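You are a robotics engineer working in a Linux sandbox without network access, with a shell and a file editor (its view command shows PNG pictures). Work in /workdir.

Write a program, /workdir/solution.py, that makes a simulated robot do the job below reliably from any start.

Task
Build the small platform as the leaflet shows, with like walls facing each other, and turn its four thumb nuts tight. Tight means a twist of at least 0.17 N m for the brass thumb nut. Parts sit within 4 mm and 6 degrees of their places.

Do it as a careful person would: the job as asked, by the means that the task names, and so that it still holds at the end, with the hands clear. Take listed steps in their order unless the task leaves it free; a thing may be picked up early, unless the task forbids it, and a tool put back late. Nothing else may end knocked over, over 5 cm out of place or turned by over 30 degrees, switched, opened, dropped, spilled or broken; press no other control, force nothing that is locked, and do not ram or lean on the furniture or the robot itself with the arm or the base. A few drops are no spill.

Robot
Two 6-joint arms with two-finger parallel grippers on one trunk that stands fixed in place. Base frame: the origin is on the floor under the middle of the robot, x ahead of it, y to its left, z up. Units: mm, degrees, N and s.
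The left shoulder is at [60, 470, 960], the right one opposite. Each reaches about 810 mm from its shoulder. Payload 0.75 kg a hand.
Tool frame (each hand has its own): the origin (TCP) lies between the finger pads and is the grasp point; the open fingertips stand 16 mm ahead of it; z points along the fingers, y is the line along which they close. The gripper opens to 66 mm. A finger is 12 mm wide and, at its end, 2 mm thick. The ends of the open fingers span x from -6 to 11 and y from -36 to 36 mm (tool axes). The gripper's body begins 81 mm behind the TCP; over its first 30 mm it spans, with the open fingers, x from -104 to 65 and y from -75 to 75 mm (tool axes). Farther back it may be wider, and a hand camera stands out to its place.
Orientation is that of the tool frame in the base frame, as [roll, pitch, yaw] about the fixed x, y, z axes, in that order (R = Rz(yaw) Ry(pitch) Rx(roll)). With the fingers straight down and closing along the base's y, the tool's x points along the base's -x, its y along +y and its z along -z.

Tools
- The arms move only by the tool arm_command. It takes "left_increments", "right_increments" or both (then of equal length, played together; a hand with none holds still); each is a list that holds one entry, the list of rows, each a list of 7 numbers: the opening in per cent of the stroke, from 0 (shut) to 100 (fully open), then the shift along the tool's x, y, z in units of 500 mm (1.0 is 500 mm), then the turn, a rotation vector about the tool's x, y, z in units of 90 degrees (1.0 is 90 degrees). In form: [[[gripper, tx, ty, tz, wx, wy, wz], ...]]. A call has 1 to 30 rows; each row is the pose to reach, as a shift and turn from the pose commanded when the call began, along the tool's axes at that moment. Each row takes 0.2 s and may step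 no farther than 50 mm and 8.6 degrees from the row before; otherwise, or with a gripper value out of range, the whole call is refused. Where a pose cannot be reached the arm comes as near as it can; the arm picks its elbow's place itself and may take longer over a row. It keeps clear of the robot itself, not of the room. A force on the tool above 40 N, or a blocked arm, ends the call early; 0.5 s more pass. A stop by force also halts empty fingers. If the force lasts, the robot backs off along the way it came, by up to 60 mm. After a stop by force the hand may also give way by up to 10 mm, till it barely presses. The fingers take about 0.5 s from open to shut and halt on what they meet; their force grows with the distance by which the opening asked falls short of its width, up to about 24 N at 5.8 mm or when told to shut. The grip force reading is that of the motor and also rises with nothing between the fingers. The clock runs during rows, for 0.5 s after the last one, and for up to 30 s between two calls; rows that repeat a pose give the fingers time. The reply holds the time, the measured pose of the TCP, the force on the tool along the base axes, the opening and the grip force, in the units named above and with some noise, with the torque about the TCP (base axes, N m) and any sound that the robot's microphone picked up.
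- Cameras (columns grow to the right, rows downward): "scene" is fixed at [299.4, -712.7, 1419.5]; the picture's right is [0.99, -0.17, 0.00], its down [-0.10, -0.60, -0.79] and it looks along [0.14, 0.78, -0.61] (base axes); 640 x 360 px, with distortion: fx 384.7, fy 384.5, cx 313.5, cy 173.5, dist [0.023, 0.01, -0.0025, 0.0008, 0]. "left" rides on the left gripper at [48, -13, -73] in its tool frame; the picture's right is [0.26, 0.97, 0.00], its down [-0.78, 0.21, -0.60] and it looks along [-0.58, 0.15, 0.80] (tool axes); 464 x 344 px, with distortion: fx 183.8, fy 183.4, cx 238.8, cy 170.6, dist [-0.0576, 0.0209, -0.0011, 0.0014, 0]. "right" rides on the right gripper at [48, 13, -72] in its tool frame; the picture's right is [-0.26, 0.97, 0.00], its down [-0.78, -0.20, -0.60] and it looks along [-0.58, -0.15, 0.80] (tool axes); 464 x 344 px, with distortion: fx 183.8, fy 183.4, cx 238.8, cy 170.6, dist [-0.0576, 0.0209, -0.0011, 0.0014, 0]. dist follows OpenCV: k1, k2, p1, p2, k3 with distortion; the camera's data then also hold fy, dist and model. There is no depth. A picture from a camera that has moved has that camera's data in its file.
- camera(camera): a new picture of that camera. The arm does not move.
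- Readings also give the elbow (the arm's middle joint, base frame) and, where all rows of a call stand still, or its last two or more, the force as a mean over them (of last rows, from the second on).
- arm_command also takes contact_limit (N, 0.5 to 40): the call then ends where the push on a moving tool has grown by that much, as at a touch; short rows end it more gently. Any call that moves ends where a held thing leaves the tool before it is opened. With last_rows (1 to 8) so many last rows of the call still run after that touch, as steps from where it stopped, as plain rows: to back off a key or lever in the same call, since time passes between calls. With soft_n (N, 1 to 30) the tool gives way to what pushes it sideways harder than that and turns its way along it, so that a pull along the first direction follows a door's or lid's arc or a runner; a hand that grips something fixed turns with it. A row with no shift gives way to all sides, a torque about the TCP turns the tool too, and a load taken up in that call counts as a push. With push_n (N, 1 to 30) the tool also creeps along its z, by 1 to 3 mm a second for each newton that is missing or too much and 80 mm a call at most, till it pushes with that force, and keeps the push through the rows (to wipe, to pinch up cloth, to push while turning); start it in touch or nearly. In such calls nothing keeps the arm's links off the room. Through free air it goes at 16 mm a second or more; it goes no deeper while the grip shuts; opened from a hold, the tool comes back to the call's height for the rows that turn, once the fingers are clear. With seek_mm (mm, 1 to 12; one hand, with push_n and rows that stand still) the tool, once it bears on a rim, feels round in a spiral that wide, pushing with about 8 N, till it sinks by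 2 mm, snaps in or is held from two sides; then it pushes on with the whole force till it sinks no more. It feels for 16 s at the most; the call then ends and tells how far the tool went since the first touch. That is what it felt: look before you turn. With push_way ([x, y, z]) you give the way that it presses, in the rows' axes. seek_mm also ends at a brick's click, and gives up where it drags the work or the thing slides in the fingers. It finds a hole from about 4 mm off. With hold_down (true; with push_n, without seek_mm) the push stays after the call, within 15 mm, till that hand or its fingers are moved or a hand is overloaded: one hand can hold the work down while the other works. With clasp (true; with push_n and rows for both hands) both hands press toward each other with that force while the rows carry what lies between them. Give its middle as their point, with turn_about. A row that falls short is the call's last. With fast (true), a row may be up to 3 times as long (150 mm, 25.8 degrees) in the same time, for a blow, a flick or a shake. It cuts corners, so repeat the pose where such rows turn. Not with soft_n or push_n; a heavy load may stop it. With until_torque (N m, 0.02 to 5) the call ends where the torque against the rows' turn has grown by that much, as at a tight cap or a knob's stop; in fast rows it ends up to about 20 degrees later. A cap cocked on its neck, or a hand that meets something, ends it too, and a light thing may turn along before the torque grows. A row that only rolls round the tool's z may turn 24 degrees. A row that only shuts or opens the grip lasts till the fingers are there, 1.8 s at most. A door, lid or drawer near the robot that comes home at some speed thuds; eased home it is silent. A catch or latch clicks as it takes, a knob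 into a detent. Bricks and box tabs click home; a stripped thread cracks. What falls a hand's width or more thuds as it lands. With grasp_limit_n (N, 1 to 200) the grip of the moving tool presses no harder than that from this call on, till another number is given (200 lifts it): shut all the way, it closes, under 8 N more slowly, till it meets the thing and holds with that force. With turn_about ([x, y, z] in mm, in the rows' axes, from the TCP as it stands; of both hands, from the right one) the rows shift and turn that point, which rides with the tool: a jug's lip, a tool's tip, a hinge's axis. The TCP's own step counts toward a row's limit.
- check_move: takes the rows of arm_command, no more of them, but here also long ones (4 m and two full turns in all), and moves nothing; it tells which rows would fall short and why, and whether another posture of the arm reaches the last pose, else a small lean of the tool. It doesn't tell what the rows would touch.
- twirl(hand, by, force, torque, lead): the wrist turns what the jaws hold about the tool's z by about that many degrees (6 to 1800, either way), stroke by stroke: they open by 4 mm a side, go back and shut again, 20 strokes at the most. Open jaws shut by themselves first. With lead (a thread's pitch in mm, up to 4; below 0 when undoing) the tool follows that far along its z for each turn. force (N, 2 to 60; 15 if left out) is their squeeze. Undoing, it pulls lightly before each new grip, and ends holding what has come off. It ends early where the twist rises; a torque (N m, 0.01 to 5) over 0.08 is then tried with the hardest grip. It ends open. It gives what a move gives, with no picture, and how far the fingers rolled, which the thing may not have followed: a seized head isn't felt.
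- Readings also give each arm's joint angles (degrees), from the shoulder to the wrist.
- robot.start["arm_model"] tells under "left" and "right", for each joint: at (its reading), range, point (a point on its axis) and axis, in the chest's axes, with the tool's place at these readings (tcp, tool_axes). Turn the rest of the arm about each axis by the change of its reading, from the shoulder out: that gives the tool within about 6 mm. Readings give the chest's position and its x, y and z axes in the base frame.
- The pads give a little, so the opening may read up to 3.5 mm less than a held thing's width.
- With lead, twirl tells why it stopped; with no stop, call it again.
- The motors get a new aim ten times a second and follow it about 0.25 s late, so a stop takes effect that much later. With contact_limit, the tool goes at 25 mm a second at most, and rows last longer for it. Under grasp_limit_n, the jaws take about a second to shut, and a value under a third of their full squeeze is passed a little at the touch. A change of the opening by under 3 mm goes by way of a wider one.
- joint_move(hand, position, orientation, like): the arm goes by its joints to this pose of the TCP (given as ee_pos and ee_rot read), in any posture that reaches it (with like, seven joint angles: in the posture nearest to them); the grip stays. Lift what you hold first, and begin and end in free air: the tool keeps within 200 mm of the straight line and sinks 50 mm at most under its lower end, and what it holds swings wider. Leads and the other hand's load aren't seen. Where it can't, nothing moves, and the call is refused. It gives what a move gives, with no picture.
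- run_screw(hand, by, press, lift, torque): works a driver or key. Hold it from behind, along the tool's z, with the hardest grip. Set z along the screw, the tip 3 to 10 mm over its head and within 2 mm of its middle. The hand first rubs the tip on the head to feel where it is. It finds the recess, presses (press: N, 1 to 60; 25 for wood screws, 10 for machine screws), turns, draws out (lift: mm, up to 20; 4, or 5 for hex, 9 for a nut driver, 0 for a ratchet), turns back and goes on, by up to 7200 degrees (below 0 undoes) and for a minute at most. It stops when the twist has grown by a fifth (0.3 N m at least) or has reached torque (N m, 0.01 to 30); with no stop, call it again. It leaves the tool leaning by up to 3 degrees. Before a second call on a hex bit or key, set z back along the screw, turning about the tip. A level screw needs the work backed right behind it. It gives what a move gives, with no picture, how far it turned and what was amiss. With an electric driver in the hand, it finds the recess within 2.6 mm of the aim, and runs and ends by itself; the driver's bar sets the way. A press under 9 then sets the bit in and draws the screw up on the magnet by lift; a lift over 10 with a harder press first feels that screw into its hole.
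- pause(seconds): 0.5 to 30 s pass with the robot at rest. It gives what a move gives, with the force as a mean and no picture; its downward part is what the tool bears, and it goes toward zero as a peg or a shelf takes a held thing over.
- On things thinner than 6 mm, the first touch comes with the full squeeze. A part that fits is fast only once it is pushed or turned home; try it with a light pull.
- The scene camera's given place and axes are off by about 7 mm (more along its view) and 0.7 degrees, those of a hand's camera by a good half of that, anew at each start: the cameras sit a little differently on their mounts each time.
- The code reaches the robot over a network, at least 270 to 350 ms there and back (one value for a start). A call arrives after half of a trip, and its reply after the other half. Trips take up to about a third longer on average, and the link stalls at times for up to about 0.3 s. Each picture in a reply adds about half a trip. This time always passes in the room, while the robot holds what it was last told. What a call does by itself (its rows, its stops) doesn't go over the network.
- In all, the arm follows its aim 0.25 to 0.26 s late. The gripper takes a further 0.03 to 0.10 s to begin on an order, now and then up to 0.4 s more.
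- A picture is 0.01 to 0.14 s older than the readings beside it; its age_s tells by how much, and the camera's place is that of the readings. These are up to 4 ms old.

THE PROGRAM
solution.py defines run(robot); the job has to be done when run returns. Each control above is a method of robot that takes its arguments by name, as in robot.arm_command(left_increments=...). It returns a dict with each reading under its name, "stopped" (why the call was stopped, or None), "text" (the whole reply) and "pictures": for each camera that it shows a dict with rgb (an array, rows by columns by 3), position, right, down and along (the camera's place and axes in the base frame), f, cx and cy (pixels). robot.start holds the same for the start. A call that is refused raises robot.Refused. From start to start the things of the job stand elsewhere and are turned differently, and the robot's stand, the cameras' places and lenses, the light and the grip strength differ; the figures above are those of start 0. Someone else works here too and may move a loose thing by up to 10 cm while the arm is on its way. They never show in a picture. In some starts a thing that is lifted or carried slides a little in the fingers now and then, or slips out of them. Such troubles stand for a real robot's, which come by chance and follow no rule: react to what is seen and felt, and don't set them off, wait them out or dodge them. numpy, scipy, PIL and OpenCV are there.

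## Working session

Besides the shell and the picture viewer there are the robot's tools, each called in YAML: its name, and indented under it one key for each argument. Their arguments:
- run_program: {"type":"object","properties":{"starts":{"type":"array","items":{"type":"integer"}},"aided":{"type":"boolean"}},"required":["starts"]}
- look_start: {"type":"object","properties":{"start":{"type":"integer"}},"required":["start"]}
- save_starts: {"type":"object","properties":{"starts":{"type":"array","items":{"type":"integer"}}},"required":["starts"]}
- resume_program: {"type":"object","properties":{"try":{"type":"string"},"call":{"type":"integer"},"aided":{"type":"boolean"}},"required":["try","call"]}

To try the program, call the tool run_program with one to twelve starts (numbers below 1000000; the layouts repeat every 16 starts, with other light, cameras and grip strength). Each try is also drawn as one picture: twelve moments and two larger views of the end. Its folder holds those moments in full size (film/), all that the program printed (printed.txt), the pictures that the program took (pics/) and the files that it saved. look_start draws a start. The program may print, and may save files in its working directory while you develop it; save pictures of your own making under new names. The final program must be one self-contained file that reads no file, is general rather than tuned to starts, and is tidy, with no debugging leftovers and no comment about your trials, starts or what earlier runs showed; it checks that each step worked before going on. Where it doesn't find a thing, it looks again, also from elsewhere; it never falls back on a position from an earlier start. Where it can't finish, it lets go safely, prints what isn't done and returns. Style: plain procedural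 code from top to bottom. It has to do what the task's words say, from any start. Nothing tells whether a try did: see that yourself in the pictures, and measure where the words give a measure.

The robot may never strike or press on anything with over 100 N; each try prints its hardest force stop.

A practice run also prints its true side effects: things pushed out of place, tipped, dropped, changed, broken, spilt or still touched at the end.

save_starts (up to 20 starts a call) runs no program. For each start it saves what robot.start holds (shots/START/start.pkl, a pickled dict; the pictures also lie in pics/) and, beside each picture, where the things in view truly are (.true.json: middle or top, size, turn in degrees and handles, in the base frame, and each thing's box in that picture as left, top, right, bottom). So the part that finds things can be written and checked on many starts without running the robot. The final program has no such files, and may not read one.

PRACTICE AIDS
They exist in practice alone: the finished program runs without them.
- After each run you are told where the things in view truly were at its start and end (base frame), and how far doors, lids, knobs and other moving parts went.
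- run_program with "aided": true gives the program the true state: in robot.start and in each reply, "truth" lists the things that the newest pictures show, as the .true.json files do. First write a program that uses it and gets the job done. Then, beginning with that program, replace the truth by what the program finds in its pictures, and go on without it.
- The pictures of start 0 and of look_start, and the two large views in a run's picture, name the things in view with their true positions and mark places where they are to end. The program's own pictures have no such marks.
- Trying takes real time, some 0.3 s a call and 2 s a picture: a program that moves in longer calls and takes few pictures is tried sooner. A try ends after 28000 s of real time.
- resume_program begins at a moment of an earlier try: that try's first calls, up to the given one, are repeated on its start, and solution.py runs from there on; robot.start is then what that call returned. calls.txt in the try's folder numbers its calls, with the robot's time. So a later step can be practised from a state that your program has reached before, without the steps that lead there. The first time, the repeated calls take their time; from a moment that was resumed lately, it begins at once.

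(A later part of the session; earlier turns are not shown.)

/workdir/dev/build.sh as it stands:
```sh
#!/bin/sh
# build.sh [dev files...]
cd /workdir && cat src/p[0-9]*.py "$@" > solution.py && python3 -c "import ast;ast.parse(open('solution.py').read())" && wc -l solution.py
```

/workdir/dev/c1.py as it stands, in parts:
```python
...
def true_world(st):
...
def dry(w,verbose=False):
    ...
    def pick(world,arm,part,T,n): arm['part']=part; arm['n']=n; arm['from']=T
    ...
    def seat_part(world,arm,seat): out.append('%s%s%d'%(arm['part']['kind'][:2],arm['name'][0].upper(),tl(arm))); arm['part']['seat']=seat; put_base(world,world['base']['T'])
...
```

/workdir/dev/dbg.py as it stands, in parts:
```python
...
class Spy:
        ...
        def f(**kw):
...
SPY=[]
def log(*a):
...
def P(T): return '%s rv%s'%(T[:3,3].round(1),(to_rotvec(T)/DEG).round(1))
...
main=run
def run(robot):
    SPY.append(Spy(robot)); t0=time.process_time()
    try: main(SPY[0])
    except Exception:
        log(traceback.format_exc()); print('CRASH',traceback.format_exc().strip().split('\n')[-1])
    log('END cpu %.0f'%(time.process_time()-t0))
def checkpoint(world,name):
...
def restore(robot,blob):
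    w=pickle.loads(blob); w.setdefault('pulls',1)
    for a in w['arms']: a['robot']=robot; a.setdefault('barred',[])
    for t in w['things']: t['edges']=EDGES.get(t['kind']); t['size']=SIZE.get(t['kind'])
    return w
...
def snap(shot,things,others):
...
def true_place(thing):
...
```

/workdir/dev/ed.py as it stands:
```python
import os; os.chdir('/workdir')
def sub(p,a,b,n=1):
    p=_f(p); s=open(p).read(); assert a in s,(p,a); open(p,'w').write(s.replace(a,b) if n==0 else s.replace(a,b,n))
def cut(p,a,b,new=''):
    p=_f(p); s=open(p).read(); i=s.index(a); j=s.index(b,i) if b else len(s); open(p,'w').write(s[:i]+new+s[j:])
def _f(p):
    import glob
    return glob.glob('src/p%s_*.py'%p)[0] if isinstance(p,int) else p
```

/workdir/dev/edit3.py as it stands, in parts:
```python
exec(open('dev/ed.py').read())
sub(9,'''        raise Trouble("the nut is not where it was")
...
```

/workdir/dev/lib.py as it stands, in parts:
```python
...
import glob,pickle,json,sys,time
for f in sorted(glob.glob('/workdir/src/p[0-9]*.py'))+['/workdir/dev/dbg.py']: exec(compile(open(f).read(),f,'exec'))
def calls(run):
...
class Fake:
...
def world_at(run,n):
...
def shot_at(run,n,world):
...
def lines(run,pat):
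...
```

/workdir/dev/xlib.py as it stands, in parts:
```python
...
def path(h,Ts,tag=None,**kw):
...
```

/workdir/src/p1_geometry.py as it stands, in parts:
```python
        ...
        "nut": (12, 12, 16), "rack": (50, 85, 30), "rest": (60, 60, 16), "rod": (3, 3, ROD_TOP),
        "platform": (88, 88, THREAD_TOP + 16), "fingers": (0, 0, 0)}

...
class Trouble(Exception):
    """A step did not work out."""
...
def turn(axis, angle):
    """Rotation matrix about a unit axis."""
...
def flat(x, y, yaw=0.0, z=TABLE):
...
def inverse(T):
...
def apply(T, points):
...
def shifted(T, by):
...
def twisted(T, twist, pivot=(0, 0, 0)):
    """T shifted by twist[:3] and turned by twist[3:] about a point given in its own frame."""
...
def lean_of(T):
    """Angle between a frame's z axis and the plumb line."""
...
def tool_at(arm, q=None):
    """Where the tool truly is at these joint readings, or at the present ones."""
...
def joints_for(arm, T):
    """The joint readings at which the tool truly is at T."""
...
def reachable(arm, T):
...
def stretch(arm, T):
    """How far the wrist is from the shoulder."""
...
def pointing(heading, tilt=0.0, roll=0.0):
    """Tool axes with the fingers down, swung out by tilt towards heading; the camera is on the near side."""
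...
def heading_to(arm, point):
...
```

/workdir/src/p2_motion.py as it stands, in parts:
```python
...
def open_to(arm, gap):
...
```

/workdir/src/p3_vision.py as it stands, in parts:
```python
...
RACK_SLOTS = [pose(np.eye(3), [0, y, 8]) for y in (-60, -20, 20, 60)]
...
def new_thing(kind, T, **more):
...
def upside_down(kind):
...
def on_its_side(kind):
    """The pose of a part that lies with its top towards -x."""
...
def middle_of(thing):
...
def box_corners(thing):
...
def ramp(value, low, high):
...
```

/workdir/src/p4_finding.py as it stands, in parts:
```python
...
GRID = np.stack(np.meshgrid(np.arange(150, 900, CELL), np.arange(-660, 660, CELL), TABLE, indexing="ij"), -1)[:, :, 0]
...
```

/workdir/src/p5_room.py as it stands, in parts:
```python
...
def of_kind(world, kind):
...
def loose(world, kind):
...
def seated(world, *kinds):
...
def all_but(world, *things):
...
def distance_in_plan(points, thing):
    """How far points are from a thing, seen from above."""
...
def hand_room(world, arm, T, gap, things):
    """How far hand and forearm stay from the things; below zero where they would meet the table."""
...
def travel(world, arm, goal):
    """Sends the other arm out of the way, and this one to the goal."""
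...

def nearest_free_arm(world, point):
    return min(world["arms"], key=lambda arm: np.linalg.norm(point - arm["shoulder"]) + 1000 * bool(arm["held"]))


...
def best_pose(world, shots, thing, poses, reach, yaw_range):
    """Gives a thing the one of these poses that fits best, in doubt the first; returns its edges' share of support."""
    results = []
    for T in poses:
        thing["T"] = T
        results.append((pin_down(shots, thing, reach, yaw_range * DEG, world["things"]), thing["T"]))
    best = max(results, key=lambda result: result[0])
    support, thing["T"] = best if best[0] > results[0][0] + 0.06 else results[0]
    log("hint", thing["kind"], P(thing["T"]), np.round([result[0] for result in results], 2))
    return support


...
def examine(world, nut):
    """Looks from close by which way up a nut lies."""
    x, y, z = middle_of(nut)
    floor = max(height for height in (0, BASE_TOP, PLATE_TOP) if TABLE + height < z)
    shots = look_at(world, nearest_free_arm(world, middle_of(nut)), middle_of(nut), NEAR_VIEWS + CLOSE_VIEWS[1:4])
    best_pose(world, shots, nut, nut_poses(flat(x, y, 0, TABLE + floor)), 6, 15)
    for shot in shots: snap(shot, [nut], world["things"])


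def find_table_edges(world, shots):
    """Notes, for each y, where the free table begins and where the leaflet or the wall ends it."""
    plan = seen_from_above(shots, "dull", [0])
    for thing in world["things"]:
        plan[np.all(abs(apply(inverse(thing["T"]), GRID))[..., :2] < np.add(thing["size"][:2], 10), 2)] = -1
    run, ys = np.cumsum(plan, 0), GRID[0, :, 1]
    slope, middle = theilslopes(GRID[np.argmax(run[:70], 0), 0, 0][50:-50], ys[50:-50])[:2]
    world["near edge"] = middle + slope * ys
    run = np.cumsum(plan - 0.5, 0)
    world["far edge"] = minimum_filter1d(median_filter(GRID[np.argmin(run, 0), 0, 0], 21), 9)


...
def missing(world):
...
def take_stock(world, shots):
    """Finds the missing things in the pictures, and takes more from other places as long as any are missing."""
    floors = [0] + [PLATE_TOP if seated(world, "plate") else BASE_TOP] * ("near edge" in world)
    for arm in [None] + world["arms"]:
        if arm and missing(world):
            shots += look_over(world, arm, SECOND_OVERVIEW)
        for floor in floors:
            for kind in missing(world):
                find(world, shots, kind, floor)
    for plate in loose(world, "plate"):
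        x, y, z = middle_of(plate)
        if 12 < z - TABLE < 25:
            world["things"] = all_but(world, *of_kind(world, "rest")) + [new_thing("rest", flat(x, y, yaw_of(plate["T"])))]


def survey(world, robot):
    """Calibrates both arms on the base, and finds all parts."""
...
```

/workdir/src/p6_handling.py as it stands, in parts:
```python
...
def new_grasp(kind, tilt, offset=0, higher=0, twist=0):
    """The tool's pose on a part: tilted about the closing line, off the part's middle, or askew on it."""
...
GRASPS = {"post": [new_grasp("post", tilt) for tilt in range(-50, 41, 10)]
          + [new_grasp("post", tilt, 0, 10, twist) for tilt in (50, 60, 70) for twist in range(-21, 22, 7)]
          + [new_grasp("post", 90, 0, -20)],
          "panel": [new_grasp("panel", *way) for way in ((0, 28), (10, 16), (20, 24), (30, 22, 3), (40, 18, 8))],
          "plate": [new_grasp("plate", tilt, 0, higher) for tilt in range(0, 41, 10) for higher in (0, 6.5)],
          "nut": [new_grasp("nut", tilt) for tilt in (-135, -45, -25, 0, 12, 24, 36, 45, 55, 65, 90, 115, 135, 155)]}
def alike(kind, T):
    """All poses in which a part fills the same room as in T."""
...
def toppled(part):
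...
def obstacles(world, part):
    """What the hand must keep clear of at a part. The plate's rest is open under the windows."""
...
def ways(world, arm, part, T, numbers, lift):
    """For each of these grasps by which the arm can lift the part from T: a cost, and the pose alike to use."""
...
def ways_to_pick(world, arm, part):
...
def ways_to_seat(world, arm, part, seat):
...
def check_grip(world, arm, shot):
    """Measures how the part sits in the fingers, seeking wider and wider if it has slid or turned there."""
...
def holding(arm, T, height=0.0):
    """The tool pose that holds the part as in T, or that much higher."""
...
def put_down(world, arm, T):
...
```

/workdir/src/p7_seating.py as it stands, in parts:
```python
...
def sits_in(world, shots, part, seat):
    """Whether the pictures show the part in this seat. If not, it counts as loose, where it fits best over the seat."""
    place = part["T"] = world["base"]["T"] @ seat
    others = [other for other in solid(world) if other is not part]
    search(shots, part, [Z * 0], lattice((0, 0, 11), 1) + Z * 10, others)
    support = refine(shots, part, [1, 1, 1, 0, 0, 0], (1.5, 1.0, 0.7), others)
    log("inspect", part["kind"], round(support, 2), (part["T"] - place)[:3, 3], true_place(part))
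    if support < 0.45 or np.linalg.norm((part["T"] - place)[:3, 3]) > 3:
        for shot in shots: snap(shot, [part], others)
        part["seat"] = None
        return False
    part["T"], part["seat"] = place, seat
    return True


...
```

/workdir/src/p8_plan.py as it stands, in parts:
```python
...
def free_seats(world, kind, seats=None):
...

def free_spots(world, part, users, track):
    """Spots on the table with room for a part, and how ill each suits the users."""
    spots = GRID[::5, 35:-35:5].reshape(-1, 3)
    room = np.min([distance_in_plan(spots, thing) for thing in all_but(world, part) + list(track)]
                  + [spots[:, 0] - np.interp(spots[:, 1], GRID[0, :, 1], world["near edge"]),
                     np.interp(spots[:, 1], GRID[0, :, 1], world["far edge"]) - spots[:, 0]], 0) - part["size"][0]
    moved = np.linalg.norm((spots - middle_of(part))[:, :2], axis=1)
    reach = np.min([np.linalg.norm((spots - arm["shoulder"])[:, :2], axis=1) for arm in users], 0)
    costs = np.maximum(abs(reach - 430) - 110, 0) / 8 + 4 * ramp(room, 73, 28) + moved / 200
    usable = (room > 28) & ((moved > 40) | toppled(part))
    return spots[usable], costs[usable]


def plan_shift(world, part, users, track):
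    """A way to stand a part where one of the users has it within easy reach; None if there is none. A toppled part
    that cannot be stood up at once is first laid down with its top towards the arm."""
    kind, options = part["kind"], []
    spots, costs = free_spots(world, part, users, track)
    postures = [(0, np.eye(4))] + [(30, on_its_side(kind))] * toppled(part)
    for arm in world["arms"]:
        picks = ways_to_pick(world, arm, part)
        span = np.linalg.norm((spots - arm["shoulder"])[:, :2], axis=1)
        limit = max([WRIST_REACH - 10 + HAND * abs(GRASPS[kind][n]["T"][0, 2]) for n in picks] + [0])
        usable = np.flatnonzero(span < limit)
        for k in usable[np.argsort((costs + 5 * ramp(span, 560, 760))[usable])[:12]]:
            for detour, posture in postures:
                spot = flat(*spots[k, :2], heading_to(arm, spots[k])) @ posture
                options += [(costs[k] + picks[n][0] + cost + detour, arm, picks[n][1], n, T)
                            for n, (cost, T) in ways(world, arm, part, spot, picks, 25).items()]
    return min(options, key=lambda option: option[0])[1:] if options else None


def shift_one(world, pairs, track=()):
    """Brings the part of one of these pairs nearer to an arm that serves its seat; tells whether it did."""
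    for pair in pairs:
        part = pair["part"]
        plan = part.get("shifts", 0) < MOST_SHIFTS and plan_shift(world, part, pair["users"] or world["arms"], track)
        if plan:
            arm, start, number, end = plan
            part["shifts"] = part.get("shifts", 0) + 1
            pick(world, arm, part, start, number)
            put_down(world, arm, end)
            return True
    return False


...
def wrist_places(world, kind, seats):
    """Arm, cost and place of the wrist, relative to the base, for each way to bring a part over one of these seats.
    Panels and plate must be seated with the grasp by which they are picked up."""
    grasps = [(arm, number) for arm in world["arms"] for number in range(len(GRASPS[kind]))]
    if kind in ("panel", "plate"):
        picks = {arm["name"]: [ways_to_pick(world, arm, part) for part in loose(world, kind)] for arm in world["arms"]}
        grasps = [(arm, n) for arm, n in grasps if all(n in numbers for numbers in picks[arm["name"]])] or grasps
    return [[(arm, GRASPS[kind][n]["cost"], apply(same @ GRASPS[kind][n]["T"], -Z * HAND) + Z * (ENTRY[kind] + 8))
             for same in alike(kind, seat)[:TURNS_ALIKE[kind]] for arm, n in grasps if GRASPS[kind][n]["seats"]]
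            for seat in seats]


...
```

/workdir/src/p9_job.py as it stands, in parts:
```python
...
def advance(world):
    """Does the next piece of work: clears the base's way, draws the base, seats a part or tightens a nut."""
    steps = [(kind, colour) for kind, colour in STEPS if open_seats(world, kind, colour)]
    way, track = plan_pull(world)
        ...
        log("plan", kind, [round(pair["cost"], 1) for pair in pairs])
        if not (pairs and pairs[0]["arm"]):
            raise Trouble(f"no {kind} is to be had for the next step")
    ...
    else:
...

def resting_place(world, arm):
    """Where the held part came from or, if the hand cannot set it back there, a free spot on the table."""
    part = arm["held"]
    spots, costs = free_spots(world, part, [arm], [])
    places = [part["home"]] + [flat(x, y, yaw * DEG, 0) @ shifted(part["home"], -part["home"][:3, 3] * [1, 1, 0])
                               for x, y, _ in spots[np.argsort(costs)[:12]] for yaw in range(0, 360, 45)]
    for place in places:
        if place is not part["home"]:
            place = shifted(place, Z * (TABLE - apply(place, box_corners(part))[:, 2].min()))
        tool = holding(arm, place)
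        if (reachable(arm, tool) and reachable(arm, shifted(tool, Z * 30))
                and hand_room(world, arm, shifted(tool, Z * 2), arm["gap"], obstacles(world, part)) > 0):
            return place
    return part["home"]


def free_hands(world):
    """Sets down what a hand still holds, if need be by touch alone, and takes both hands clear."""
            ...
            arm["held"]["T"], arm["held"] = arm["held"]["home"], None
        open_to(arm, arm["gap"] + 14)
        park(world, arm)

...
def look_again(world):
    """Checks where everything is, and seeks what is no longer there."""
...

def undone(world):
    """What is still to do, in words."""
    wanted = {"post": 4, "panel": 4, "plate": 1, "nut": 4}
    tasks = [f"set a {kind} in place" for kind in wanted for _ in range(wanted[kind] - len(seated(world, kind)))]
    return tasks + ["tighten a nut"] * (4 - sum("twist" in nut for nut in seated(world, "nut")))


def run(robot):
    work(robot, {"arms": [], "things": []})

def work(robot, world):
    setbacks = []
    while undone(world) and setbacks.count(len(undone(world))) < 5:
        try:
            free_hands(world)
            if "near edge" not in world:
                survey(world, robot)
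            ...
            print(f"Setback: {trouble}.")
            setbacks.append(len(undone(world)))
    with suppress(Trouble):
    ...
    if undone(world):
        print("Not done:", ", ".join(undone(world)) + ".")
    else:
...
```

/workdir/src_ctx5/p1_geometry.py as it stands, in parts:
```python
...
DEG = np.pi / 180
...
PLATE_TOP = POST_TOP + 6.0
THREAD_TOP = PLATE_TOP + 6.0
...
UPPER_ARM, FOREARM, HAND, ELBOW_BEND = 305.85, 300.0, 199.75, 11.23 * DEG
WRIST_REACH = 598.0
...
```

```bash
cd /workdir; pkill -f dev/c1.py; cat > dev/edit4.py <<'E'
exec(open('dev/ed.py').read())
sub(1,'(88, 88, THREAD_TOP + 16)','(86, 86, PLATE_TOP)')
sub(9,'''        open_to(arm, arm["gap"] + 14)
''','''        open_to(arm, arm["opening"] or arm["gap"] + 14)
''')
sub(9,'if "near edge" not in world:','if not world["surveyed"]:')
sub(9,'{"arms": [], "things": []}','{"arms": [], "things": [], "surveyed": False}')
sub(5,'* ("near edge" in world)','* world["surveyed"]')
sub(5,'''    find_table_edges(world, shots)

''','''    find_table_edges(world, shots)
    world["surveyed"] = True

''')
sub('dev/dbg.py',"w.setdefault('pulls',1)","w.setdefault('pulls',1); w['surveyed']=True")
cut(9,'def undone','def run(','''def undone(world):
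    """How many things of each sort are still to do."""
    counts = {f"{kind}s to set": count - len(seated(world, kind))
              for kind, count in (("post", 4), ("panel", 4), ("plate", 1), ("nut", 4))}
    counts["nuts to tighten"] = 4 - sum("twist" in nut for nut in seated(world, "nut"))
    return {what: count for what, count in counts.items() if count}


''')
sub(9,'setbacks.count(len(undone(world)))','setbacks.count(undone(world))')
sub(9,'setbacks.append(len(undone(world)))','setbacks.append(undone(world))')
sub(9,'''", ".join(undone(world)) + ".")''','''", ".join(f"{what}: {count}" for what, count in undone(world).items()))''')
cut(9,'def resting_place','def free_hands','''def resting_place(world, arm):
    """Where the held part came from or, if the hand cannot set it back there, a free spot on the table."""
    part = arm["held"]
    spots, costs = free_spots(world, part, [arm], [])
    posture = shifted(part["home"], -np.r_[part["home"][:2, 3], apply(part["home"], box_corners(part))[:, 2].min()])
    for place in [part["home"]] + [flat(x, y, yaw * DEG) @ posture for x, y, _ in spots[np.argsort(costs)[:12]]
                                   for yaw in range(0, 360, 45)]:
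        tool = holding(arm, place, 2)
        if (reachable(arm, tool) and reachable(arm, shifted(tool, Z * 30))
                and hand_room(world, arm, tool, arm["gap"], obstacles(world, part)) > 0):
            return place
    return part["home"]


''')
E
python3 dev/edit4.py; cat > dev/dry.sh <<'E'
#!/bin/sh
cd /workdir; python3 dev/c1.py 0 1 2 3 4 5 6 7 > /tmp/a.txt 2>&1 & python3 dev/c1.py 8 9 10 11 12 13 14 15 > /tmp/b.txt 2>&1; wait; cat /tmp/a.txt /tmp/b.txt | sed -E 's/shift ([a-zA-Z0-9]+)\([^)]*\)/s:\1/g'
E
chmod +x dev/dry.sh; BACK=7 NOISE=1 dev/dry.sh
```

```text
Still running in the background as job /tmp/bash_jobs.1000/f6f3336fd636 (pid 6810).
```

```bash
cat /tmp/bash_jobs.1000/f6f3336fd636/stdout
```

```text
0 s:pL20 s:nL0 s:nL0 PULL[241, 150]>(404,63,0) poL10 poR10 poR30 poR40 paL10 paL10 paL10 paL10 plR20 PULL[150, 75]>(433,178,-35) nuL0 nuL12 nuR36 nuR36 t0 t0 t0 t0 82s
1 s:nL0 PULL[225, 105]>(327,67,0) poR0 poR20 poR30 poL30 paL10 paL10 paL10 paL10 plR20 nuR0 nuL0 nuL0 nuR12 t0 t0 t0 t0 61s
2 s:pR0 s:pL0 PULL[194, 182]>(375,67,0) PULL[29, 18]>(387,31,-10) poR0 poL0 poR20 poL20 paL10 paL10 paL10 paL20 plR20 nuR0 nuL0 nuL12 nuR36 t0 t0 t0 t0 75s
3 s:nL0 PULL[153, 74]>(356,23,-18) poR0 poR10 poL10 poR30 paL10 paL10 paL10 paL10 plR10 nuL0 nuL12 nuR12 nuR24 t0 t0 t0 t0 66s
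4 s:pR0 s:pL10 s:pR60 s:nL0 s:nL0 PULL[204, 210]>(367,39,0) PULL[10, 5]>(373,28,-4) poR0 poL10 poR20 poR30 paL10 paL20 paL10 paL10 plR20 nuL0 nuL12 nuL12 nuL24 t0 t0 t0 t0 94s
5 s:pL0 s:nR12 s:nR12 PULL[80, 167]>(361,20,-14) poR0 poR10 poL20 poR30 paL10 paL10 paL10 paL20 plR10 nuR0 nuR0 nuL0 nuL12 t0 t0 t0 t0 103s
6 s:pR0 s:nL0 PULL[119, 114]>(364,16,-4) poR0 poL10 poR10 poR30 s:nR55 paL10 paL20 paL10 paL10 plR10 nuL0 nuL0 nuL12 nuR12 t0 t0 t0 t0 77s
7 s:pL0 s:pL0 s:nR12 PULL[185, 87]>(312,111,-20) poL0 poL0 poL10 poL40 paL10 paL10 paL10 paL10 plR20 nuL0 nuL0 nuR12 nuR12 t0 t0 t0 t0 73s
8 s:pR0 s:pL70 s:nR0 s:nR0 PULL[217, 184]>(375,33,0) PULL[16, 7]>(382,22,-4) poR0 poL10 poR20 poR40 paL10 paL20 paL10 paL10 plR10 nuR0 nuL0 nuR12 nuL24 t0 t0 t0 t0 86s
9 s:pR0 PULL[56, 35]>(324,31,-4) poR0 poR10 poR20 poR30 paL10 paL10 paL10 paL10 plR10 nuR0 nuL0 nuL0 nuR0 t0 t0 t0 t0 43s
10 s:nL0 PULL[79, 59]>(383,114,-31) poL10 poR20 poR20 poL40 paL10 paL10 paL10 paL10 plR30 nuL0 nuL0 nuR12 nuR24 t0 t0 t0 t0 58s
11 poL20 poR20 poL20 poL30 paL10 paL10 paL10 paL10 plR40 nuL0 nuL0 nuL12 TROUBLE no nut is to be had for the next step 57s
12 s:pR0 s:pR20 s:pR50 PULL[50, 105]>(381,10,-2) s:nL45 poR0 poR10 poL20 poR20 paL10 paL20 paL10 paL20 plR10 nuL0 nuL12 nuL12 nuR12 t0 t0 t0 t0 99s
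13 s:pR0 s:pR0 s:pR20 PULL[123, 67]>(365,-122,0) s:pL60 poR0 poR0 poR0 poR20 paL20 TROUBLE no panel is to be had for the next step 56s
14 s:pR10 PULL[147, 167]>(321,52,-1) poR0 poR10 poL10 poR30 paL10 paL10 paL10 paL10 plR10 nuR0 nuL0 nuR12 nuL12 t0 t0 t0 t0 63s
15 s:pL50 PULL[44, 65]>(378,18,-4) poR10 poL10 poR30 poR30 paL10 paL20 paL10 paL10 plR20 nuR0 nuL0 nuR12 nuL12 t0 t0 t0 t0 71s
```

```bash
cd /workdir; cat > dev/g2.py <<'E'
import sys
src=open('/workdir/dev/c1.py').read().split("if __name__")[0]; exec(src)
st=sys.argv[1]; w=true_world(st); print(dry(w))
pickle.dump(dict(w,arms=[{k:v for k,v in a.items() if k!='robot'} for a in w['arms']]),open('/tmp/w%s.pkl'%st,'wb'))
print('base',P(w['base']['T']))
for kind in('panel','nut'):
    for p in loose(w,kind): print(kind,p.get('colour'),P(p['T']),[(a['name'],{round(lean_of(GRASPS[kind][n]['T'])/DEG):round(float(c[0]),1) for n,c in ways_to_pick(w,a,p).items()}) for a in w['arms']])
    for s in free_seats(w,kind):
        print(' seat',P(w['base']['T']@s),[(a['name'],{round(lean_of(GRASPS[kind][n]['T'])/DEG):round(float(c[0]),1) for n,c in ways_to_seat(w,a,loose(w,kind)[0],s).items()}) for a in w['arms']])
E
(BACK=7 python3 dev/g2.py 11 > /tmp/a.txt 2>&1 & BACK=7 python3 dev/g2.py 13 > /tmp/b.txt 2>&1; wait); cat /tmp/a.txt /tmp/b.txt | sed 's/  */ /g'
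```

```text
poL20 poR20 poL20 poL30 paL10 paL10 paL10 paL10 plR40 nuL0 nuL0 nuL12 TROUBLE no nut is to be had for the next step
base [365. 150. 740.] rv[ 0. 0. -3.]
Traceback (most recent call last):
 File "/workdir/dev/g2.py", line 9, in <module>
 print(' seat',P(w['base']['T']@s),[(a['name'],{round(lean_of(GRASPS[kind][n]['T'])/DEG):round(float(c[0]),1) for n,c in ways_to_seat(w,a,loose(w,kind)[0],s).items()}) for a in w['arms']])
 ~~~~~~~~~~~~~^^^
IndexError: list index out of range
shift pR0(319,-222>590,-520) shift pR0(480,-211>370,-520) shift pR20(565,-148>350,-280) PULL[123, 67]>(365,-122,0) shift pL60(678,56>390,60) poR0 poR0 poR0 poR20 paL20 TROUBLE no panel is to be had for the next step
base [ 365.6 -122.3 740. ] rv[ -0. -0. -179.7]
panel black [591. 222. 748.] rv[ 0. 0. 30.] [('left', {0: 2.9, 10: 2.1, 20: 2.8, 30: 4.0, 40: 6.2}), ('right', {})]
panel black [631. 153. 748.] rv[ 0. 0. 30.] [('left', {}), ('right', {})]
panel white [611. 187. 748.] rv[ 0. 0. 30.] [('left', {20: 4.4, 30: 5.0, 40: 6.5}), ('right', {})]
 seat [ 365.9 -189.8 754. ] rv[ -0. -0. -179.7] [('left', {}), ('right', {0: 0.9, 10: 0.5, 20: 3.0, 30: 5.1, 40: 7.9})]
 seat [ 433.1 -121.9 754. ] rv[ 0. 0. -89.7] [('left', {}), ('right', {0: 0.9, 10: 0.5, 20: 2.9, 30: 4.8, 40: 7.3})]
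 seat [ 298.1 -122.6 754. ] rv[ 0. 0. 90.3] [('left', {20: 4.0, 30: 4.4, 40: 6.5}), ('right', {0: 0.9, 10: 0.5, 20: 2.9, 30: 5.1, 40: 8.1})]
nut None [383. 162. 740.] rv[0. 0. 0.] [('left', {45: 4.6, 25: 2.0, 0: 0.0, 12: 0.2, 24: 1.2, 36: 3.2, 55: 6.3}), ('right', {45: 3.8})]
nut None [351. 371. 740.] rv[0. 0. 0.] [('left', {45: 5.1, 25: 2.0, 0: 0.0, 12: 0.3, 24: 2.2, 36: 3.7, 55: 6.8}), ('right', {})]
nut None [ 525. -197. 740.] rv[0. 0. 0.] [('left', {}), ('right', {45: 4.7, 25: 2.3, 0: 0.0, 12: 0.5, 24: 1.3, 36: 2.9})]
nut None [ 600. -210. 740.] rv[0. 0. 0.] [('left', {}), ('right', {45: 4.3, 25: 2.5, 12: 0.5, 24: 0.9, 36: 2.1, 55: 6.4})]
 seat [ 298.4 -190.1 862. ] rv[ -0. -0. -179.7] [('left', {36: 5.1}), ('right', {25: 3.0, 0: 0.9, 12: 1.2, 24: 2.1, 36: 4.0})]
 seat [ 433.4 -189.4 862. ] rv[ -0. -0. -179.7] [('left', {}), ('right', {25: 3.4, 0: 0.9, 12: 1.2, 24: 2.0, 36: 3.4})]
 seat [432.7 -54.4 862. ] rv[ -0. -0. -179.7] [('left', {25: 5.3, 24: 3.1, 36: 3.3}), ('right', {25: 3.5, 0: 2.1, 12: 1.2, 24: 2.0, 36: 3.4})]
 seat [297.7 -55.1 862. ] rv[ -0. -0. -179.7] [('left', {25: 3.5, 0: 2.9, 12: 1.2, 24: 1.9, 36: 3.3}), ('right', {25: 3.3, 0: 0.9, 12: 1.2, 24: 2.0, 36: 3.3})]
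```

```bash
cd /workdir; cat > dev/g3.py <<'E'
exec(open('/workdir/dev/lib.py').read())
w=restore(Fake(),open('/tmp/w11.pkl','rb').read())
for kind in('nut',):
    for p in loose(w,kind): print(kind,p.get('colour'),P(p['T']),[(a['name'],{round(lean_of(GRASPS[kind][n]['T'])/DEG):round(float(c[0]),1) for n,c in ways_to_pick(w,a,p).items()}) for a in w['arms']])
    for s in free_seats(w,kind):
        print(' seat',P(w['base']['T']@s),[(a['name'],{round(lean_of(GRASPS[kind][n]['T'])/DEG):round(float(c[0]),1) for n,c in ways_to_seat(w,a,dict(of_kind(w,kind)[0]),s).items()}) for a in w['arms']])
print([(t['kind'],t['T'][:2,3].round()) for t in w['things']])
w=restore(Fake(),open('/tmp/w13.pkl','rb').read()); arm=w['arms'][0]; p=max(loose(w,'panel'),key=lambda p:p['T'][0,3])
for g in((40,18,8),(50,18,8),(50,35,4),(60,35,4)):
  for T in alike('panel',p['T'])[:1]:
    tool=T@new_grasp('panel',*g)['T']; print(g,stretch(arm,tool),stretch(arm,shifted(tool,Z*35)),joints_for(arm,tool)/DEG,hand_room(w,arm,tool,22,obstacles(w,p)))
E
python3 dev/g3.py | sed 's/  */ /g; s/array//g'
```

```text
 seat [428.9 79.1 862. ] rv[ 0. 0. -3.] [('left', {25: 3.5, 0: 1.1, 12: 1.2, 24: 2.0, 36: 3.5}), ('right', {25: 6.4, 24: 4.0, 36: 3.3})]
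[('base', ([365., 150.])), ('rod', ([436., 214.])), ('rod', ([301., 221.])), ('rod', ([294., 86.])), ('rod', ([429., 79.])), ('post', ([294., 86.])), ('post', ([436., 214.])), ('post', ([429., 79.])), ('post', ([301., 221.])), ('panel', ([369., 217.])), ('panel', ([298., 154.])), ('panel', ([432., 146.])), ('panel', ([361., 83.])), ('plate', ([365., 150.])), ('rest', ([ 401., -318.])), ('nut', ([436., 214.])), ('nut', ([301., 221.])), ('nut', ([294., 86.])), ('rack', ([513., 347.]))]
(40, 18, 8) 598.4167302923323 601.1035880643378 [-41.39 67.14 29.2 39.51 73.23 -79.65] 5.224029298491377
(50, 18, 8) 590.0375642437634 591.2849948208382 [-43.75 65.43 37.47 51.8 69.36 -89.74] 0.9623160702760978
(50, 35, 4) 585.498680516219 586.5171120843779 [-45.35 64.07 41.02 52.43 69.25 -92.6 ] 5.5685077270327845
(60, 35, 4) 581.294035281819 580.5694366645693 [ -47.36 65.47 43.97 64.21 69.81 -101.37] 5.355244117043425
```

```bash
cd /workdir; cat > dev/edit5.py <<'E'
exec(open('dev/ed.py').read())
sub(6,'''"panel": [new_grasp("panel", *way) for way in ((0, 28), (10, 16), (20, 24), (30, 22, 3), (40, 18, 8))],''','''"panel": [new_grasp("panel", *way)
                    for way in ((0, 28), (10, 16), (20, 24), (30, 22, 3), (40, 18, 8), (50, 32, 4))],''')
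cut(8,'def free_spots(','def shift_one','''def free_spots(world, part, users, track):
    """Poses in which a part could stand, on the table or, a panel, in the rack; and how ill each suits the users."""
    others = all_but(world, part) + list(track)
    if part["kind"] == "panel":
        spots = np.array([rack["T"] @ slot for rack in of_kind(world, "rack") for slot in RACK_SLOTS])
        rooms = [distance_in_plan(spots[:, :3, 3], thing) for thing in others if thing["kind"] != "rack"]
    else:
        points = GRID[::5, 35:-35:5].reshape(-1, 3)
        spots = np.array([flat(*point[:2], heading_to(nearest_of(users, point), point)) for point in points])
        near, far = (np.interp(points[:, 1], GRID[0, :, 1], world[edge]) for edge in ("near edge", "far edge"))
        rooms = [distance_in_plan(points, thing) for thing in others] + [points[:, 0] - near, far - points[:, 0]]
        rooms = np.subtract(rooms, part["size"][0])
    room, moved = np.min(rooms, 0), np.linalg.norm(spots[:, :2, 3] - middle_of(part)[:2], axis=1)
    reach = np.min([np.linalg.norm(spots[:, :2, 3] - arm["shoulder"][:2], axis=1) for arm in users], 0)
    costs = np.maximum(abs(reach - 430) - 110, 0) / 8 + 4 * ramp(room, 73, 28) + moved / 200
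    usable = (room > 28) & ((moved > 30) | toppled(part))
    return spots[usable], costs[usable]


def plan_shift(world, part, users, track):
    """A way to stand a part where one of the users has it within easy reach; None if there is none. A toppled part
    that cannot be stood up at once is first laid down with its top towards the arm."""
    kind, options = part["kind"], []
    spots, costs = free_spots(world, part, users, track)
    postures = [(0, np.eye(4))] + [(30, on_its_side(kind))] * toppled(part)
    for arm in world["arms"]:
        picks = ways_to_pick(world, arm, part)
        span = np.linalg.norm(spots[:, :2, 3] - arm["shoulder"][:2], axis=1)
        limit = max([WRIST_REACH - 10 + HAND * abs(GRASPS[kind][n]["T"][0, 2]) for n in picks] + [0])
        usable = np.flatnonzero(span < limit)
        for k in usable[np.argsort((costs + 5 * ramp(span, 560, 760))[usable])[:12]]:
            for detour, posture in postures:
                options += [(costs[k] + picks[n][0] + cost + detour, arm, picks[n][1], n, T)
                            for n, (cost, T) in ways(world, arm, part, spots[k] @ posture, picks, 25).items()]
    return min(options, key=lambda option: option[0])[1:] if options else None


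''')
sub(5,'''def nearest_free_arm(world, point):
    return min(world["arms"], key=lambda arm: np.linalg.norm(point - arm["shoulder"]) + 1000 * bool(arm["held"]))
''','''def nearest_of(arms, point):
    return min(arms, key=lambda arm: np.linalg.norm(point - arm["shoulder"]))


def nearest_free_arm(world, point):
    return nearest_of([arm for arm in world["arms"] if not arm["held"]], point)
''')
cut(8,'''        picks = {arm["name"]: [ways''','    return [[(arm, GRASPS','''        picks = [{(arm["name"], n) for arm in world["arms"] for n in ways_to_pick(world, arm, part)
                  if GRASPS[kind][n]["seats"]} for part in loose(world, kind)]
        grasps = [(arm, n) for arm, n in grasps if all((arm["name"], n) in each for each in picks if each)] or grasps
''')
cut(9,'    posture = shifted(part["home"]','        tool = holding(arm, place, 2)','''    for place in [part["home"]] + [T for spot in spots[np.argsort(costs)[:12]] for T in alike(part["kind"], spot)]:
''')
sub(9,'a free spot on the table."""','another free spot."""')
cut(9,'        if not (pairs and pairs[0]["arm"]):','    else:\n        tighten','''        if pairs and pairs[0]["arm"]:
            pick(world, pairs[0]["arm"], pairs[0]["part"], pairs[0]["from"], pairs[0]["grasp"])
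            seat_part(world, pairs[0]["arm"], pairs[0]["seat"])
        elif not shift_one(world, pairs):
            raise Trouble(f"no {kind} is to be had for the next step")
''')
E
python3 dev/edit5.py; (BACK=7 python3 dev/c1.py 13 13 | head -1 > /tmp/a.txt 2>&1 & BACK=11 python3 dev/c1.py 13 13 | head -1 > /tmp/b.txt 2>&1; wait); cat /tmp/a.txt /tmp/b.txt | sed 's/  */ /g'
```

```text
13 shift nL0(383,162>370,260) shift nR45(525,-197>590,-520) PULL[85, 197]>(364,59,0) shift pL60(678,56>530,360) PULL[14, 16]>(373,36,-7) poR0 poL10 poR20 poR30 paL10 paL20 paL10 shift pL50(631,153>571,256) paL10 plR20 nuR0 nuL0 nuL0 nuR12 t0 t0 t0 t0 52s
13 shift nL0(383,162>370,260) shift nR45(525,-197>350,-140) PULL[113, 173]>(359,58,0) shift pL60(678,56>490,360) PULL[15, 17]>(369,35,-7) poR0 poL10 poR20 poR30 paL10 paL20 paL10 shift pL50(631,153>571,256) paL10 plR20 nuR0 nuL0 nuL12 nuR12 t0 t0 t0 t0 53sTraceback (most recent call last):
  File "/workdir/dev/c1.py", line 43, in <module>
    t=time.time(); print(st,dry(true_world(st),len(sys.argv)==2),'%.0fs'%(time.time()-t),flush=True)
                   ~~~~~^^^^^^^^^^^^^^^^^^^^^^^^^^^^^^^^^^^^^^^^^^^^^^^^^^^^^^^^^^^^^^^^^^^^^^^^^^^^
BrokenPipeError: [Errno 32] Broken pipe
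Exception ignored on flushing sys.stdout:
BrokenPipeError: [Errno 32] Broken pipe
Traceback (most recent call last):
  File "/workdir/dev/c1.py", line 43, in <module>
    t=time.time(); print(st,dry(true_world(st),len(sys.argv)==2),'%.0fs'%(time.time()-t),flush=True)
                   ~~~~~^^^^^^^^^^^^^^^^^^^^^^^^^^^^^^^^^^^^^^^^^^^^^^^^^^^^^^^^^^^^^^^^^^^^^^^^^^^^
BrokenPipeError: [Errno 32] Broken pipe
Exception ignored on flushing sys.stdout:
BrokenPipeError: [Errno 32] Broken pipe
```

```bash
cd /workdir; cat > dev/g4.py <<'E'
# support of sits_in for absent and present parts; slid post
exec(open('/workdir/dev/lib.py').read())
L=[]; log=lambda *a:L.append(a)
run='024_start2'; w=world_at(run,248); s=shot_at(run,248,w); arm=s['arm']; T=tool_at(arm)
part=loose(w,'post')[0]; arm['held'],arm['grip']=part,inverse(new_grasp('post',20)['T']); part['T']=T@arm['grip']; check_grip(w,arm,s); print(L[-1])
from collections import defaultdict
R=defaultdict(list)
for st in (5,9,3):
    run='024_start%d'%st; cs=calls(run)
    ins=lines(run,r'\] inspect')
    cks=sorted(int(os.path.basename(c)[3:7]) for c in glob.glob(f'runs/{run}/ck_*.pkl'))
    for n,l in ins[:13]:
        if n not in cks: continue
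        w=world_at(run,n); shots=[shot_at(run,c['n'],w) for c in cs if c['name']=='camera' and c['n']<=n and c['n']>n-8][-3:]
        kinds=[k for k in('post','panel','plate','nut') if free_seats(w,k)][:1]
        for k in kinds:
            for seat in free_seats(w,k):
                p=new_thing(k,None); ok=sits_in(w,shots,p,seat); R[k].append((round(float(L[-1][2]),2),'!!' if ok else ''))
        for p in seated(w,'nut'):
            sits_in(w,shots,p,p['seat']); R['true nut'].append((round(float(L[-1][2]),2),''))
for k in R: print(k,' '.join('%s%s'%r for r in sorted(R[k])))
E
sed -i 's/take_stock(\(\w*\), *\(\w*\), *\[\])/take_stock(\1,\2)/' dev/e2.py; cat dev/e2.py | head -30; python3 dev/g4.py
```

```text
__name__='x'
exec(open('/workdir/dev/e1.py').read())
for run in sys.argv[1:]:
    w,shots,truth=survey_data(run); w['things']=[t for t in w['things'] if t['kind'] in('base','rod')]; L=[]
    if run<'023': calibrate_finely(w['arms'],shots,[w['base']],[w['base']],(2,1.2,.8)); put_base(w,w['base']['T'])
    def log(*a): L.append(a)
    t0=time.time(); take_stock(w,shots)
    off=w['base']['T'][:2,3]-[t['centre'][:2] for t in truth if 'base' in t['name']][0]
    err=[min(np.linalg.norm(middle_of(p)-np.r_[off,0]-t['centre']) for t in truth if p.get('colour','') in t['name']) for p in w['things'] if p['kind'] in SEATS]
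    print(run,'%.0fs'%(time.time()-t0),missing(w),'err %.1f'%max(err),' '.join('%s%s'%(a[1][:2],'/'.join('%d'%(100*v) for v in ([a[3][0],max(a[3][1:])] if len(a[3])>4 else sorted(a[3])[::-1][:2]))) for a in L if a[0]=='hint'),flush=True)
('  grip', np.float64(0.53), np.float64(0.85), '[ -0.8  -0.2 -20.6] rv[-0.2 -0.  -0.1]', 'gap', 24.4, '')
post 0.24 0.26 0.28 0.29 0.31 0.32 0.32 0.32 0.33 0.33 0.34 0.36 0.36 0.36 0.37 0.39 0.4 0.41
panel 0.21 0.22 0.23 0.23 0.24 0.24 0.25 0.25 0.25 0.26 0.27 0.27 0.29 0.31 0.31 0.31 0.31 0.32 0.33 0.33 0.33 0.33 0.34 0.34 0.34 0.36 0.38 0.38 0.41 0.46
plate 0.3 0.3 0.33 0.34 0.38 0.38
nut 0.19 0.21 0.22 0.23 0.25 0.25 0.26 0.26 0.27 0.27 0.28 0.28 0.29 0.29 0.3 0.31 0.32 0.32 0.33 0.33 0.35 0.37 0.37 0.38 0.39 0.4 0.41 0.42 0.43 0.5
true nut 0.75 0.79 0.83 0.84 0.85 0.85 0.85 0.87 0.87 0.87 0.87 0.87 0.88 0.88 0.88 0.88 0.88 0.88 0.89 0.89 0.89 0.89 0.9 0.9 0.9 0.9 0.9 0.9 0.91 0.91
```

```bash
cd /workdir; python3 - <<'E'
exec(open('dev/ed.py').read())
sub(7,'if support < 0.45 or np.linalg','if support < 0.5 or np.linalg')
sub(5,'''np.round([result[0] for result in results], 2))''','''' '.join('%d' % (100 * result[0]) for result in results))''')
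sub(5,'''    for shot in shots: snap(shot, [nut], world["things"])
''','''    for shot in shots[:3]: snap(shot, [nut], world["things"])
    log("examined", len(shots), round(np.arccos(np.clip(nut["T"][2, 2], -1, 1)) / DEG), true_place(nut))
''')
E
cat > dev/x20.py <<'E'
# recovery practice with self-made drops
def attempt(world,name,f):
    log('=====',name)
    try: f()
    except Trouble as e: log('TROUBLE',e)
def tidy(world):
    for _ in range(3):
        try:
            free_hands(world); look_again(world); log('missing',missing(world)); checkpoint(world,'go')
            for _ in range(4):
                bad=[p for k in('post','nut') for p in loose(world,k) if toppled(p)]
                if not bad: return log('ALL UPRIGHT',[(t['name'][-4:],t['tilt']) for t in truth_all(world) if t['tilt']>5 and 'leaf' not in t['name']])
                if not shift_one(world,[dict(part=bad[0],users=[])]): return log('NO PLAN',P(bad[0]['T']))
        except Trouble as e: log('TROUBLE in tidy',e)
def truth_all(world):
    SPY[0].camera(camera='scene'); return SPY[0].truth
def take(world,kind,tilt=None,part=None):
    o=[(c,k,a,p,T,n) for k,p in enumerate([part] if part else loose(world,kind)) for a in world['arms'] for n,(c,T) in ways_to_pick(world,a,p).items()
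       if tilt is None or np.allclose(GRASPS[kind][n]['T'][:3,:3],pointing(0,tilt*DEG))]
    c,k,a,p,T,n=min(o,key=lambda x:x[0]); pick(world,a,p,T,n); p['shifts']=0; return a,p,n
def spot_for(world,a,p,n,posture):
    spots,costs=free_spots(world,p,[a],[])
    o=[(costs[k]+c,T) for k in np.argsort(costs)[:12] for c,T in ways(world,a,p,spots[k]@posture,[n],25).values()]
    if not o: raise Trouble('no spot')
    return min(o,key=lambda x:x[0])[1]
def drop(world,kind,height,angle,way):
    a,p,n=take(world,kind,0); T=spot_for(world,a,p,n,np.eye(4))
    travel(world,a,twisted(holding(a,T,height),np.r_[0,0,0,turn(Z,way)@X*angle*DEG])); open_to(a,50); open_to(a,0)
def upend(world):
    a,p,n=take(world,'nut',45); put_down(world,a,spot_for(world,a,p,n,flat(0,0,np.pi,0)@on_its_side('nut')))
    a,p,n=take(world,'nut',135,p); put_down(world,a,spot_for(world,a,p,n,upside_down('nut'))); world['things']=all_but(world,p)
def plate_off(world):
    a,p,n=take(world,'plate'); open_to(a,44); open_to(a,0)
def main(robot):
    world={"arms": [], "things": [], "surveyed": False}; survey(world,robot)
    rng=np.random.default_rng(int(world['base']['T'][0,3]*100))
    for _ in range(2):
        attempt(world,'panel back',lambda:take(world,'panel',None,loose(world,'panel')[rng.integers(1,3)])); free_hands(world)
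    attempt(world,'drop post',lambda:drop(world,'post',40,30,rng.uniform(0,6.3))); tidy(world)
    attempt(world,'drop nut',lambda:drop(world,'nut',60,35,rng.uniform(0,6.3))); tidy(world)
    attempt(world,'upend nut',lambda:upend(world)); tidy(world)
    attempt(world,'plate off',lambda:plate_off(world)); tidy(world)
    attempt(world,'plate back',lambda:take(world,'plate')); free_hands(world)
E
dev/build.sh dev/dbg.py dev/x20.py
```

```text
2106 solution.py
```

run_program:
  starts: [6,7,10,14]
  aided: true

```text
start 6: the program ran to its end; ended at 905 s after 403 calls; force stops 0; side effects: none; picture: runs/025_start6/film.png
truly, at the start (base frame, mm): platform base middle [496.0, 74.0, 805.0], turned -93.0 degrees; slotted post middle [583.0, -118.0, 790.0], turned -43.0 degrees; slotted post middle [463.0, -148.0, 790.0], turned -101.0 degrees; slotted post middle [457.0, 272.0, 790.0], turned 50.0 degrees; slotted post middle [318.0, -38.0, 790.0], turned -111.0 degrees; white wall panel middle [587.0, 365.0, 795.0], turned -4.0 degrees; black wall panel middle [584.0, 326.0, 795.0], turned -4.0 degrees; black wall panel middle [579.0, 246.0, 795.0], turned -4.0 degrees; white wall panel middle [582.0, 286.0, 795.0], turned -4.0 degrees; top plate middle [468.0, -317.0, 759.0], turned -66.0 degrees; brass thumb nut middle [471.0, 375.0, 748.0], turned -131.0 degrees; brass thumb nut middle [401.0, 473.0, 748.0], turned -140.0 degrees; brass thumb nut middle [315.0, 18.0, 748.0], turned -22.0 degrees; brass thumb nut middle [638.0, -31.0, 748.0], turned -75.0 degrees; panel rack middle [583.0, 306.0, 755.0], turned -94.0 degrees
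truly, at the end (base frame, mm): platform base middle [496.0, 74.0, 805.0], turned -93.0 degrees; slotted post middle [583.0, -118.0, 790.0], turned -43.0 degrees; slotted post middle [463.0, -148.0, 790.0], turned -101.0 degrees; slotted post middle [457.0, 272.0, 790.0], turned 50.0 degrees; slotted post middle [375.0, -101.0, 790.0], turned -130.0 degrees; white wall panel middle [587.0, 365.0, 795.0], turned -4.0 degrees; black wall panel middle [585.0, 325.0, 795.0], turned -4.0 degrees; black wall panel middle [579.0, 246.0, 795.0], turned -4.0 degrees; white wall panel middle [582.0, 285.0, 795.0], turned -4.0 degrees; top plate middle [468.0, -317.0, 759.0], turned -66.0 degrees; brass thumb nut middle [471.0, 375.0, 748.0], turned -131.0 degrees; brass thumb nut middle [417.0, 506.0, 752.0], turned -85.0 degrees; brass thumb nut middle [342.0, -194.0, 748.0], turned -47.0 degrees; brass thumb nut middle [638.0, -31.0, 748.0], turned -75.0 degrees; panel rack middle [583.0, 305.0, 755.0], turned -94.0 degrees
CRASH ValueError: min() iterable argument is empty

start 7: the program ran to its end; ended at 915 s after 450 calls; force stops 0; side effects: none; picture: runs/025_start7/film.png
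truly, at the start (base frame, mm): platform base middle [504.0, 149.0, 805.0], turned 8.0 degrees; slotted post middle [347.0, -40.0, 790.0], turned -85.0 degrees; slotted post middle [302.0, 120.0, 790.0], turned -119.0 degrees; slotted post middle [595.0, 15.0, 790.0], turned -21.0 degrees; slotted post middle [354.0, 232.0, 790.0], turned 131.0 degrees; white wall panel middle [525.0, 441.0, 795.0], turned -12.0 degrees; black wall panel middle [516.0, 402.0, 795.0], turned -12.0 degrees; black wall panel middle [499.0, 324.0, 795.0], turned -12.0 degrees; white wall panel middle [508.0, 363.0, 795.0], turned -12.0 degrees; top plate middle [401.0, -218.0, 759.0], turned -80.0 degrees; brass thumb nut middle [409.0, 314.0, 748.0], turned 96.0 degrees; brass thumb nut middle [321.0, 71.0, 748.0], turned -24.0 degrees; brass thumb nut middle [232.0, -92.0, 748.0], turned 99.0 degrees; brass thumb nut middle [280.0, -43.0, 748.0], turned 30.0 degrees; panel rack middle [512.0, 382.0, 755.0], turned -102.0 degrees; leaflet middle [743.0, 128.0, 873.0], turned -87.0 degrees
truly, at the end (base frame, mm): platform base middle [504.0, 149.0, 805.0], turned 8.0 degrees; slotted post middle [347.0, -40.0, 790.0], turned -85.0 degrees; slotted post middle [302.0, 120.0, 790.0], turned -119.0 degrees; slotted post middle [595.0, 15.0, 790.0], turned -21.0 degrees; slotted post middle [266.0, 223.0, 752.0], turned 41.0 degrees; white wall panel middle [525.0, 441.0, 795.0], turned -12.0 degrees; black wall panel middle [518.0, 401.0, 795.0], turned -12.0 degrees; black wall panel middle [499.0, 324.0, 795.0], turned -12.0 degrees; white wall panel middle [508.0, 363.0, 795.0], turned -12.0 degrees; top plate middle [402.0, -219.0, 759.0], turned -80.0 degrees; brass thumb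 nut middle [409.0, 314.0, 748.0], turned 96.0 degrees; brass thumb nut middle [321.0, 71.0, 748.0], turned -24.0 degrees; brass thumb nut middle [232.0, -92.0, 748.0], turned 99.0 degrees; brass thumb nut middle [280.0, -43.0, 748.0], turned 30.0 degrees; panel rack middle [512.0, 382.0, 755.0], turned -102.0 degrees

start 10: the program ran to its end; ended at 573 s after 256 calls; force stops 0; side effects: none; picture: runs/025_start10/film.png
truly, at the start (base frame, mm): platform base middle [471.0, 108.0, 805.0], turned -89.0 degrees; slotted post middle [313.0, -75.0, 790.0], turned 133.0 degrees; slotted post middle [451.0, -62.0, 790.0], turned 59.0 degrees; slotted post middle [629.0, 73.0, 790.0], turned 163.0 degrees; slotted post middle [400.0, -112.0, 790.0], turned -129.0 degrees; white wall panel middle [411.0, 441.0, 795.0], turned 2.0 degrees; black wall panel middle [412.0, 401.0, 795.0], turned 2.0 degrees; black wall panel middle [415.0, 321.0, 795.0], turned 2.0 degrees; white wall panel middle [414.0, 361.0, 795.0], turned 2.0 degrees; top plate middle [536.0, -292.0, 759.0], turned -95.0 degrees; brass thumb nut middle [309.0, 187.0, 748.0], turned 164.0 degrees; brass thumb nut middle [578.0, 281.0, 748.0], turned 46.0 degrees; brass thumb nut middle [559.0, -25.0, 748.0], turned -108.0 degrees; brass thumb nut middle [333.0, -184.0, 748.0], turned 119.0 degrees; panel rack middle [413.0, 381.0, 755.0], turned -88.0 degrees
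truly, at the end (base frame, mm): platform base middle [471.0, 108.0, 805.0], turned -89.0 degrees; slotted post middle [310.0, -21.0, 790.0], turned -28.0 degrees; slotted post middle [451.0, -62.0, 790.0], turned 59.0 degrees; slotted post middle [629.0, 73.0, 790.0], turned 163.0 degrees; slotted post middle [400.0, -112.0, 790.0], turned -129.0 degrees; white wall panel middle [411.0, 441.0, 795.0], turned 2.0 degrees; black wall panel middle [412.0, 401.0, 795.0], turned 2.0 degrees; black wall panel middle [415.0, 321.0, 795.0], turned 2.0 degrees; white wall panel middle [415.0, 364.0, 795.0], turned 2.0 degrees; top plate middle [536.0, -292.0, 759.0], turned -95.0 degrees; brass thumb nut middle [392.0, -444.0, 752.0], turned 96.0 degrees; brass thumb nut middle [542.0, 259.0, 748.0], turned -66.0 degrees; brass thumb nut middle [559.0, -25.0, 748.0], turned -108.0 degrees; plate rest middle [536.0, -292.0, 748.0], turned -95.0 degrees; panel rack middle [413.0, 381.0, 755.0], turned -88.0 degrees
CRASH ValueError: min() iterable argument is empty

start 14: the program ran to its end; ended at 775 s after 340 calls; force stops 0; side effects: none; picture: runs/025_start14/film.png
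truly, at the start (base frame, mm): platform base middle [476.0, 174.0, 805.0], turned -96.0 degrees; slotted post middle [273.0, -132.0, 790.0], turned -12.0 degrees; slotted post middle [563.0, -37.0, 790.0], turned 25.0 degrees; slotted post middle [493.0, 36.0, 790.0], turned -60.0 degrees; slotted post middle [396.0, -18.0, 790.0], turned -120.0 degrees; white wall panel middle [418.0, 490.0, 795.0], turned 35.0 degrees; black wall panel middle [441.0, 457.0, 795.0], turned 35.0 degrees; black wall panel middle [487.0, 392.0, 795.0], turned 35.0 degrees; white wall panel middle [464.0, 425.0, 795.0], turned 35.0 degrees; top plate middle [489.0, -278.0, 759.0], turned -96.0 degrees; brass thumb nut middle [643.0, 417.0, 748.0], turned 73.0 degrees; brass thumb nut middle [329.0, 357.0, 748.0], turned -130.0 degrees; brass thumb nut middle [329.0, -140.0, 748.0], turned -152.0 degrees; brass thumb nut middle [432.0, -146.0, 748.0], turned -107.0 degrees; panel rack middle [452.0, 441.0, 755.0], turned -55.0 degrees; leaflet middle [724.0, 116.0, 873.0], turned -85.0 degrees
truly, at the end (base frame, mm): platform base middle [476.0, 174.0, 805.0], turned -96.0 degrees; slotted post middle [309.0, -245.0, 790.0], turned -137.0 degrees; slotted post middle [563.0, -37.0, 790.0], turned 25.0 degrees; slotted post middle [493.0, 36.0, 790.0], turned -60.0 degrees; slotted post middle [396.0, -18.0, 790.0], turned -120.0 degrees; white wall panel middle [418.0, 490.0, 795.0], turned 35.0 degrees; black wall panel middle [441.0, 457.0, 795.0], turned 35.0 degrees; black wall panel middle [488.0, 392.0, 795.0], turned 35.0 degrees; white wall panel middle [462.0, 423.0, 795.0], turned 36.0 degrees; top plate middle [487.0, -280.0, 759.0], turned -95.0 degrees; brass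 thumb nut middle [643.0, 417.0, 748.0], turned 73.0 degrees; brass thumb nut middle [278.0, 253.0, 752.0], turned -81.0 degrees; brass thumb nut middle [329.0, -140.0, 748.0], turned -152.0 degrees; brass thumb nut middle [432.0, -146.0, 748.0], turned -107.0 degrees; panel rack middle [453.0, 441.0, 755.0], turned -55.0 degrees
CRASH <run_path>.Trouble: the robot refused: row 1 steps farther than a row can; nothing moved
```

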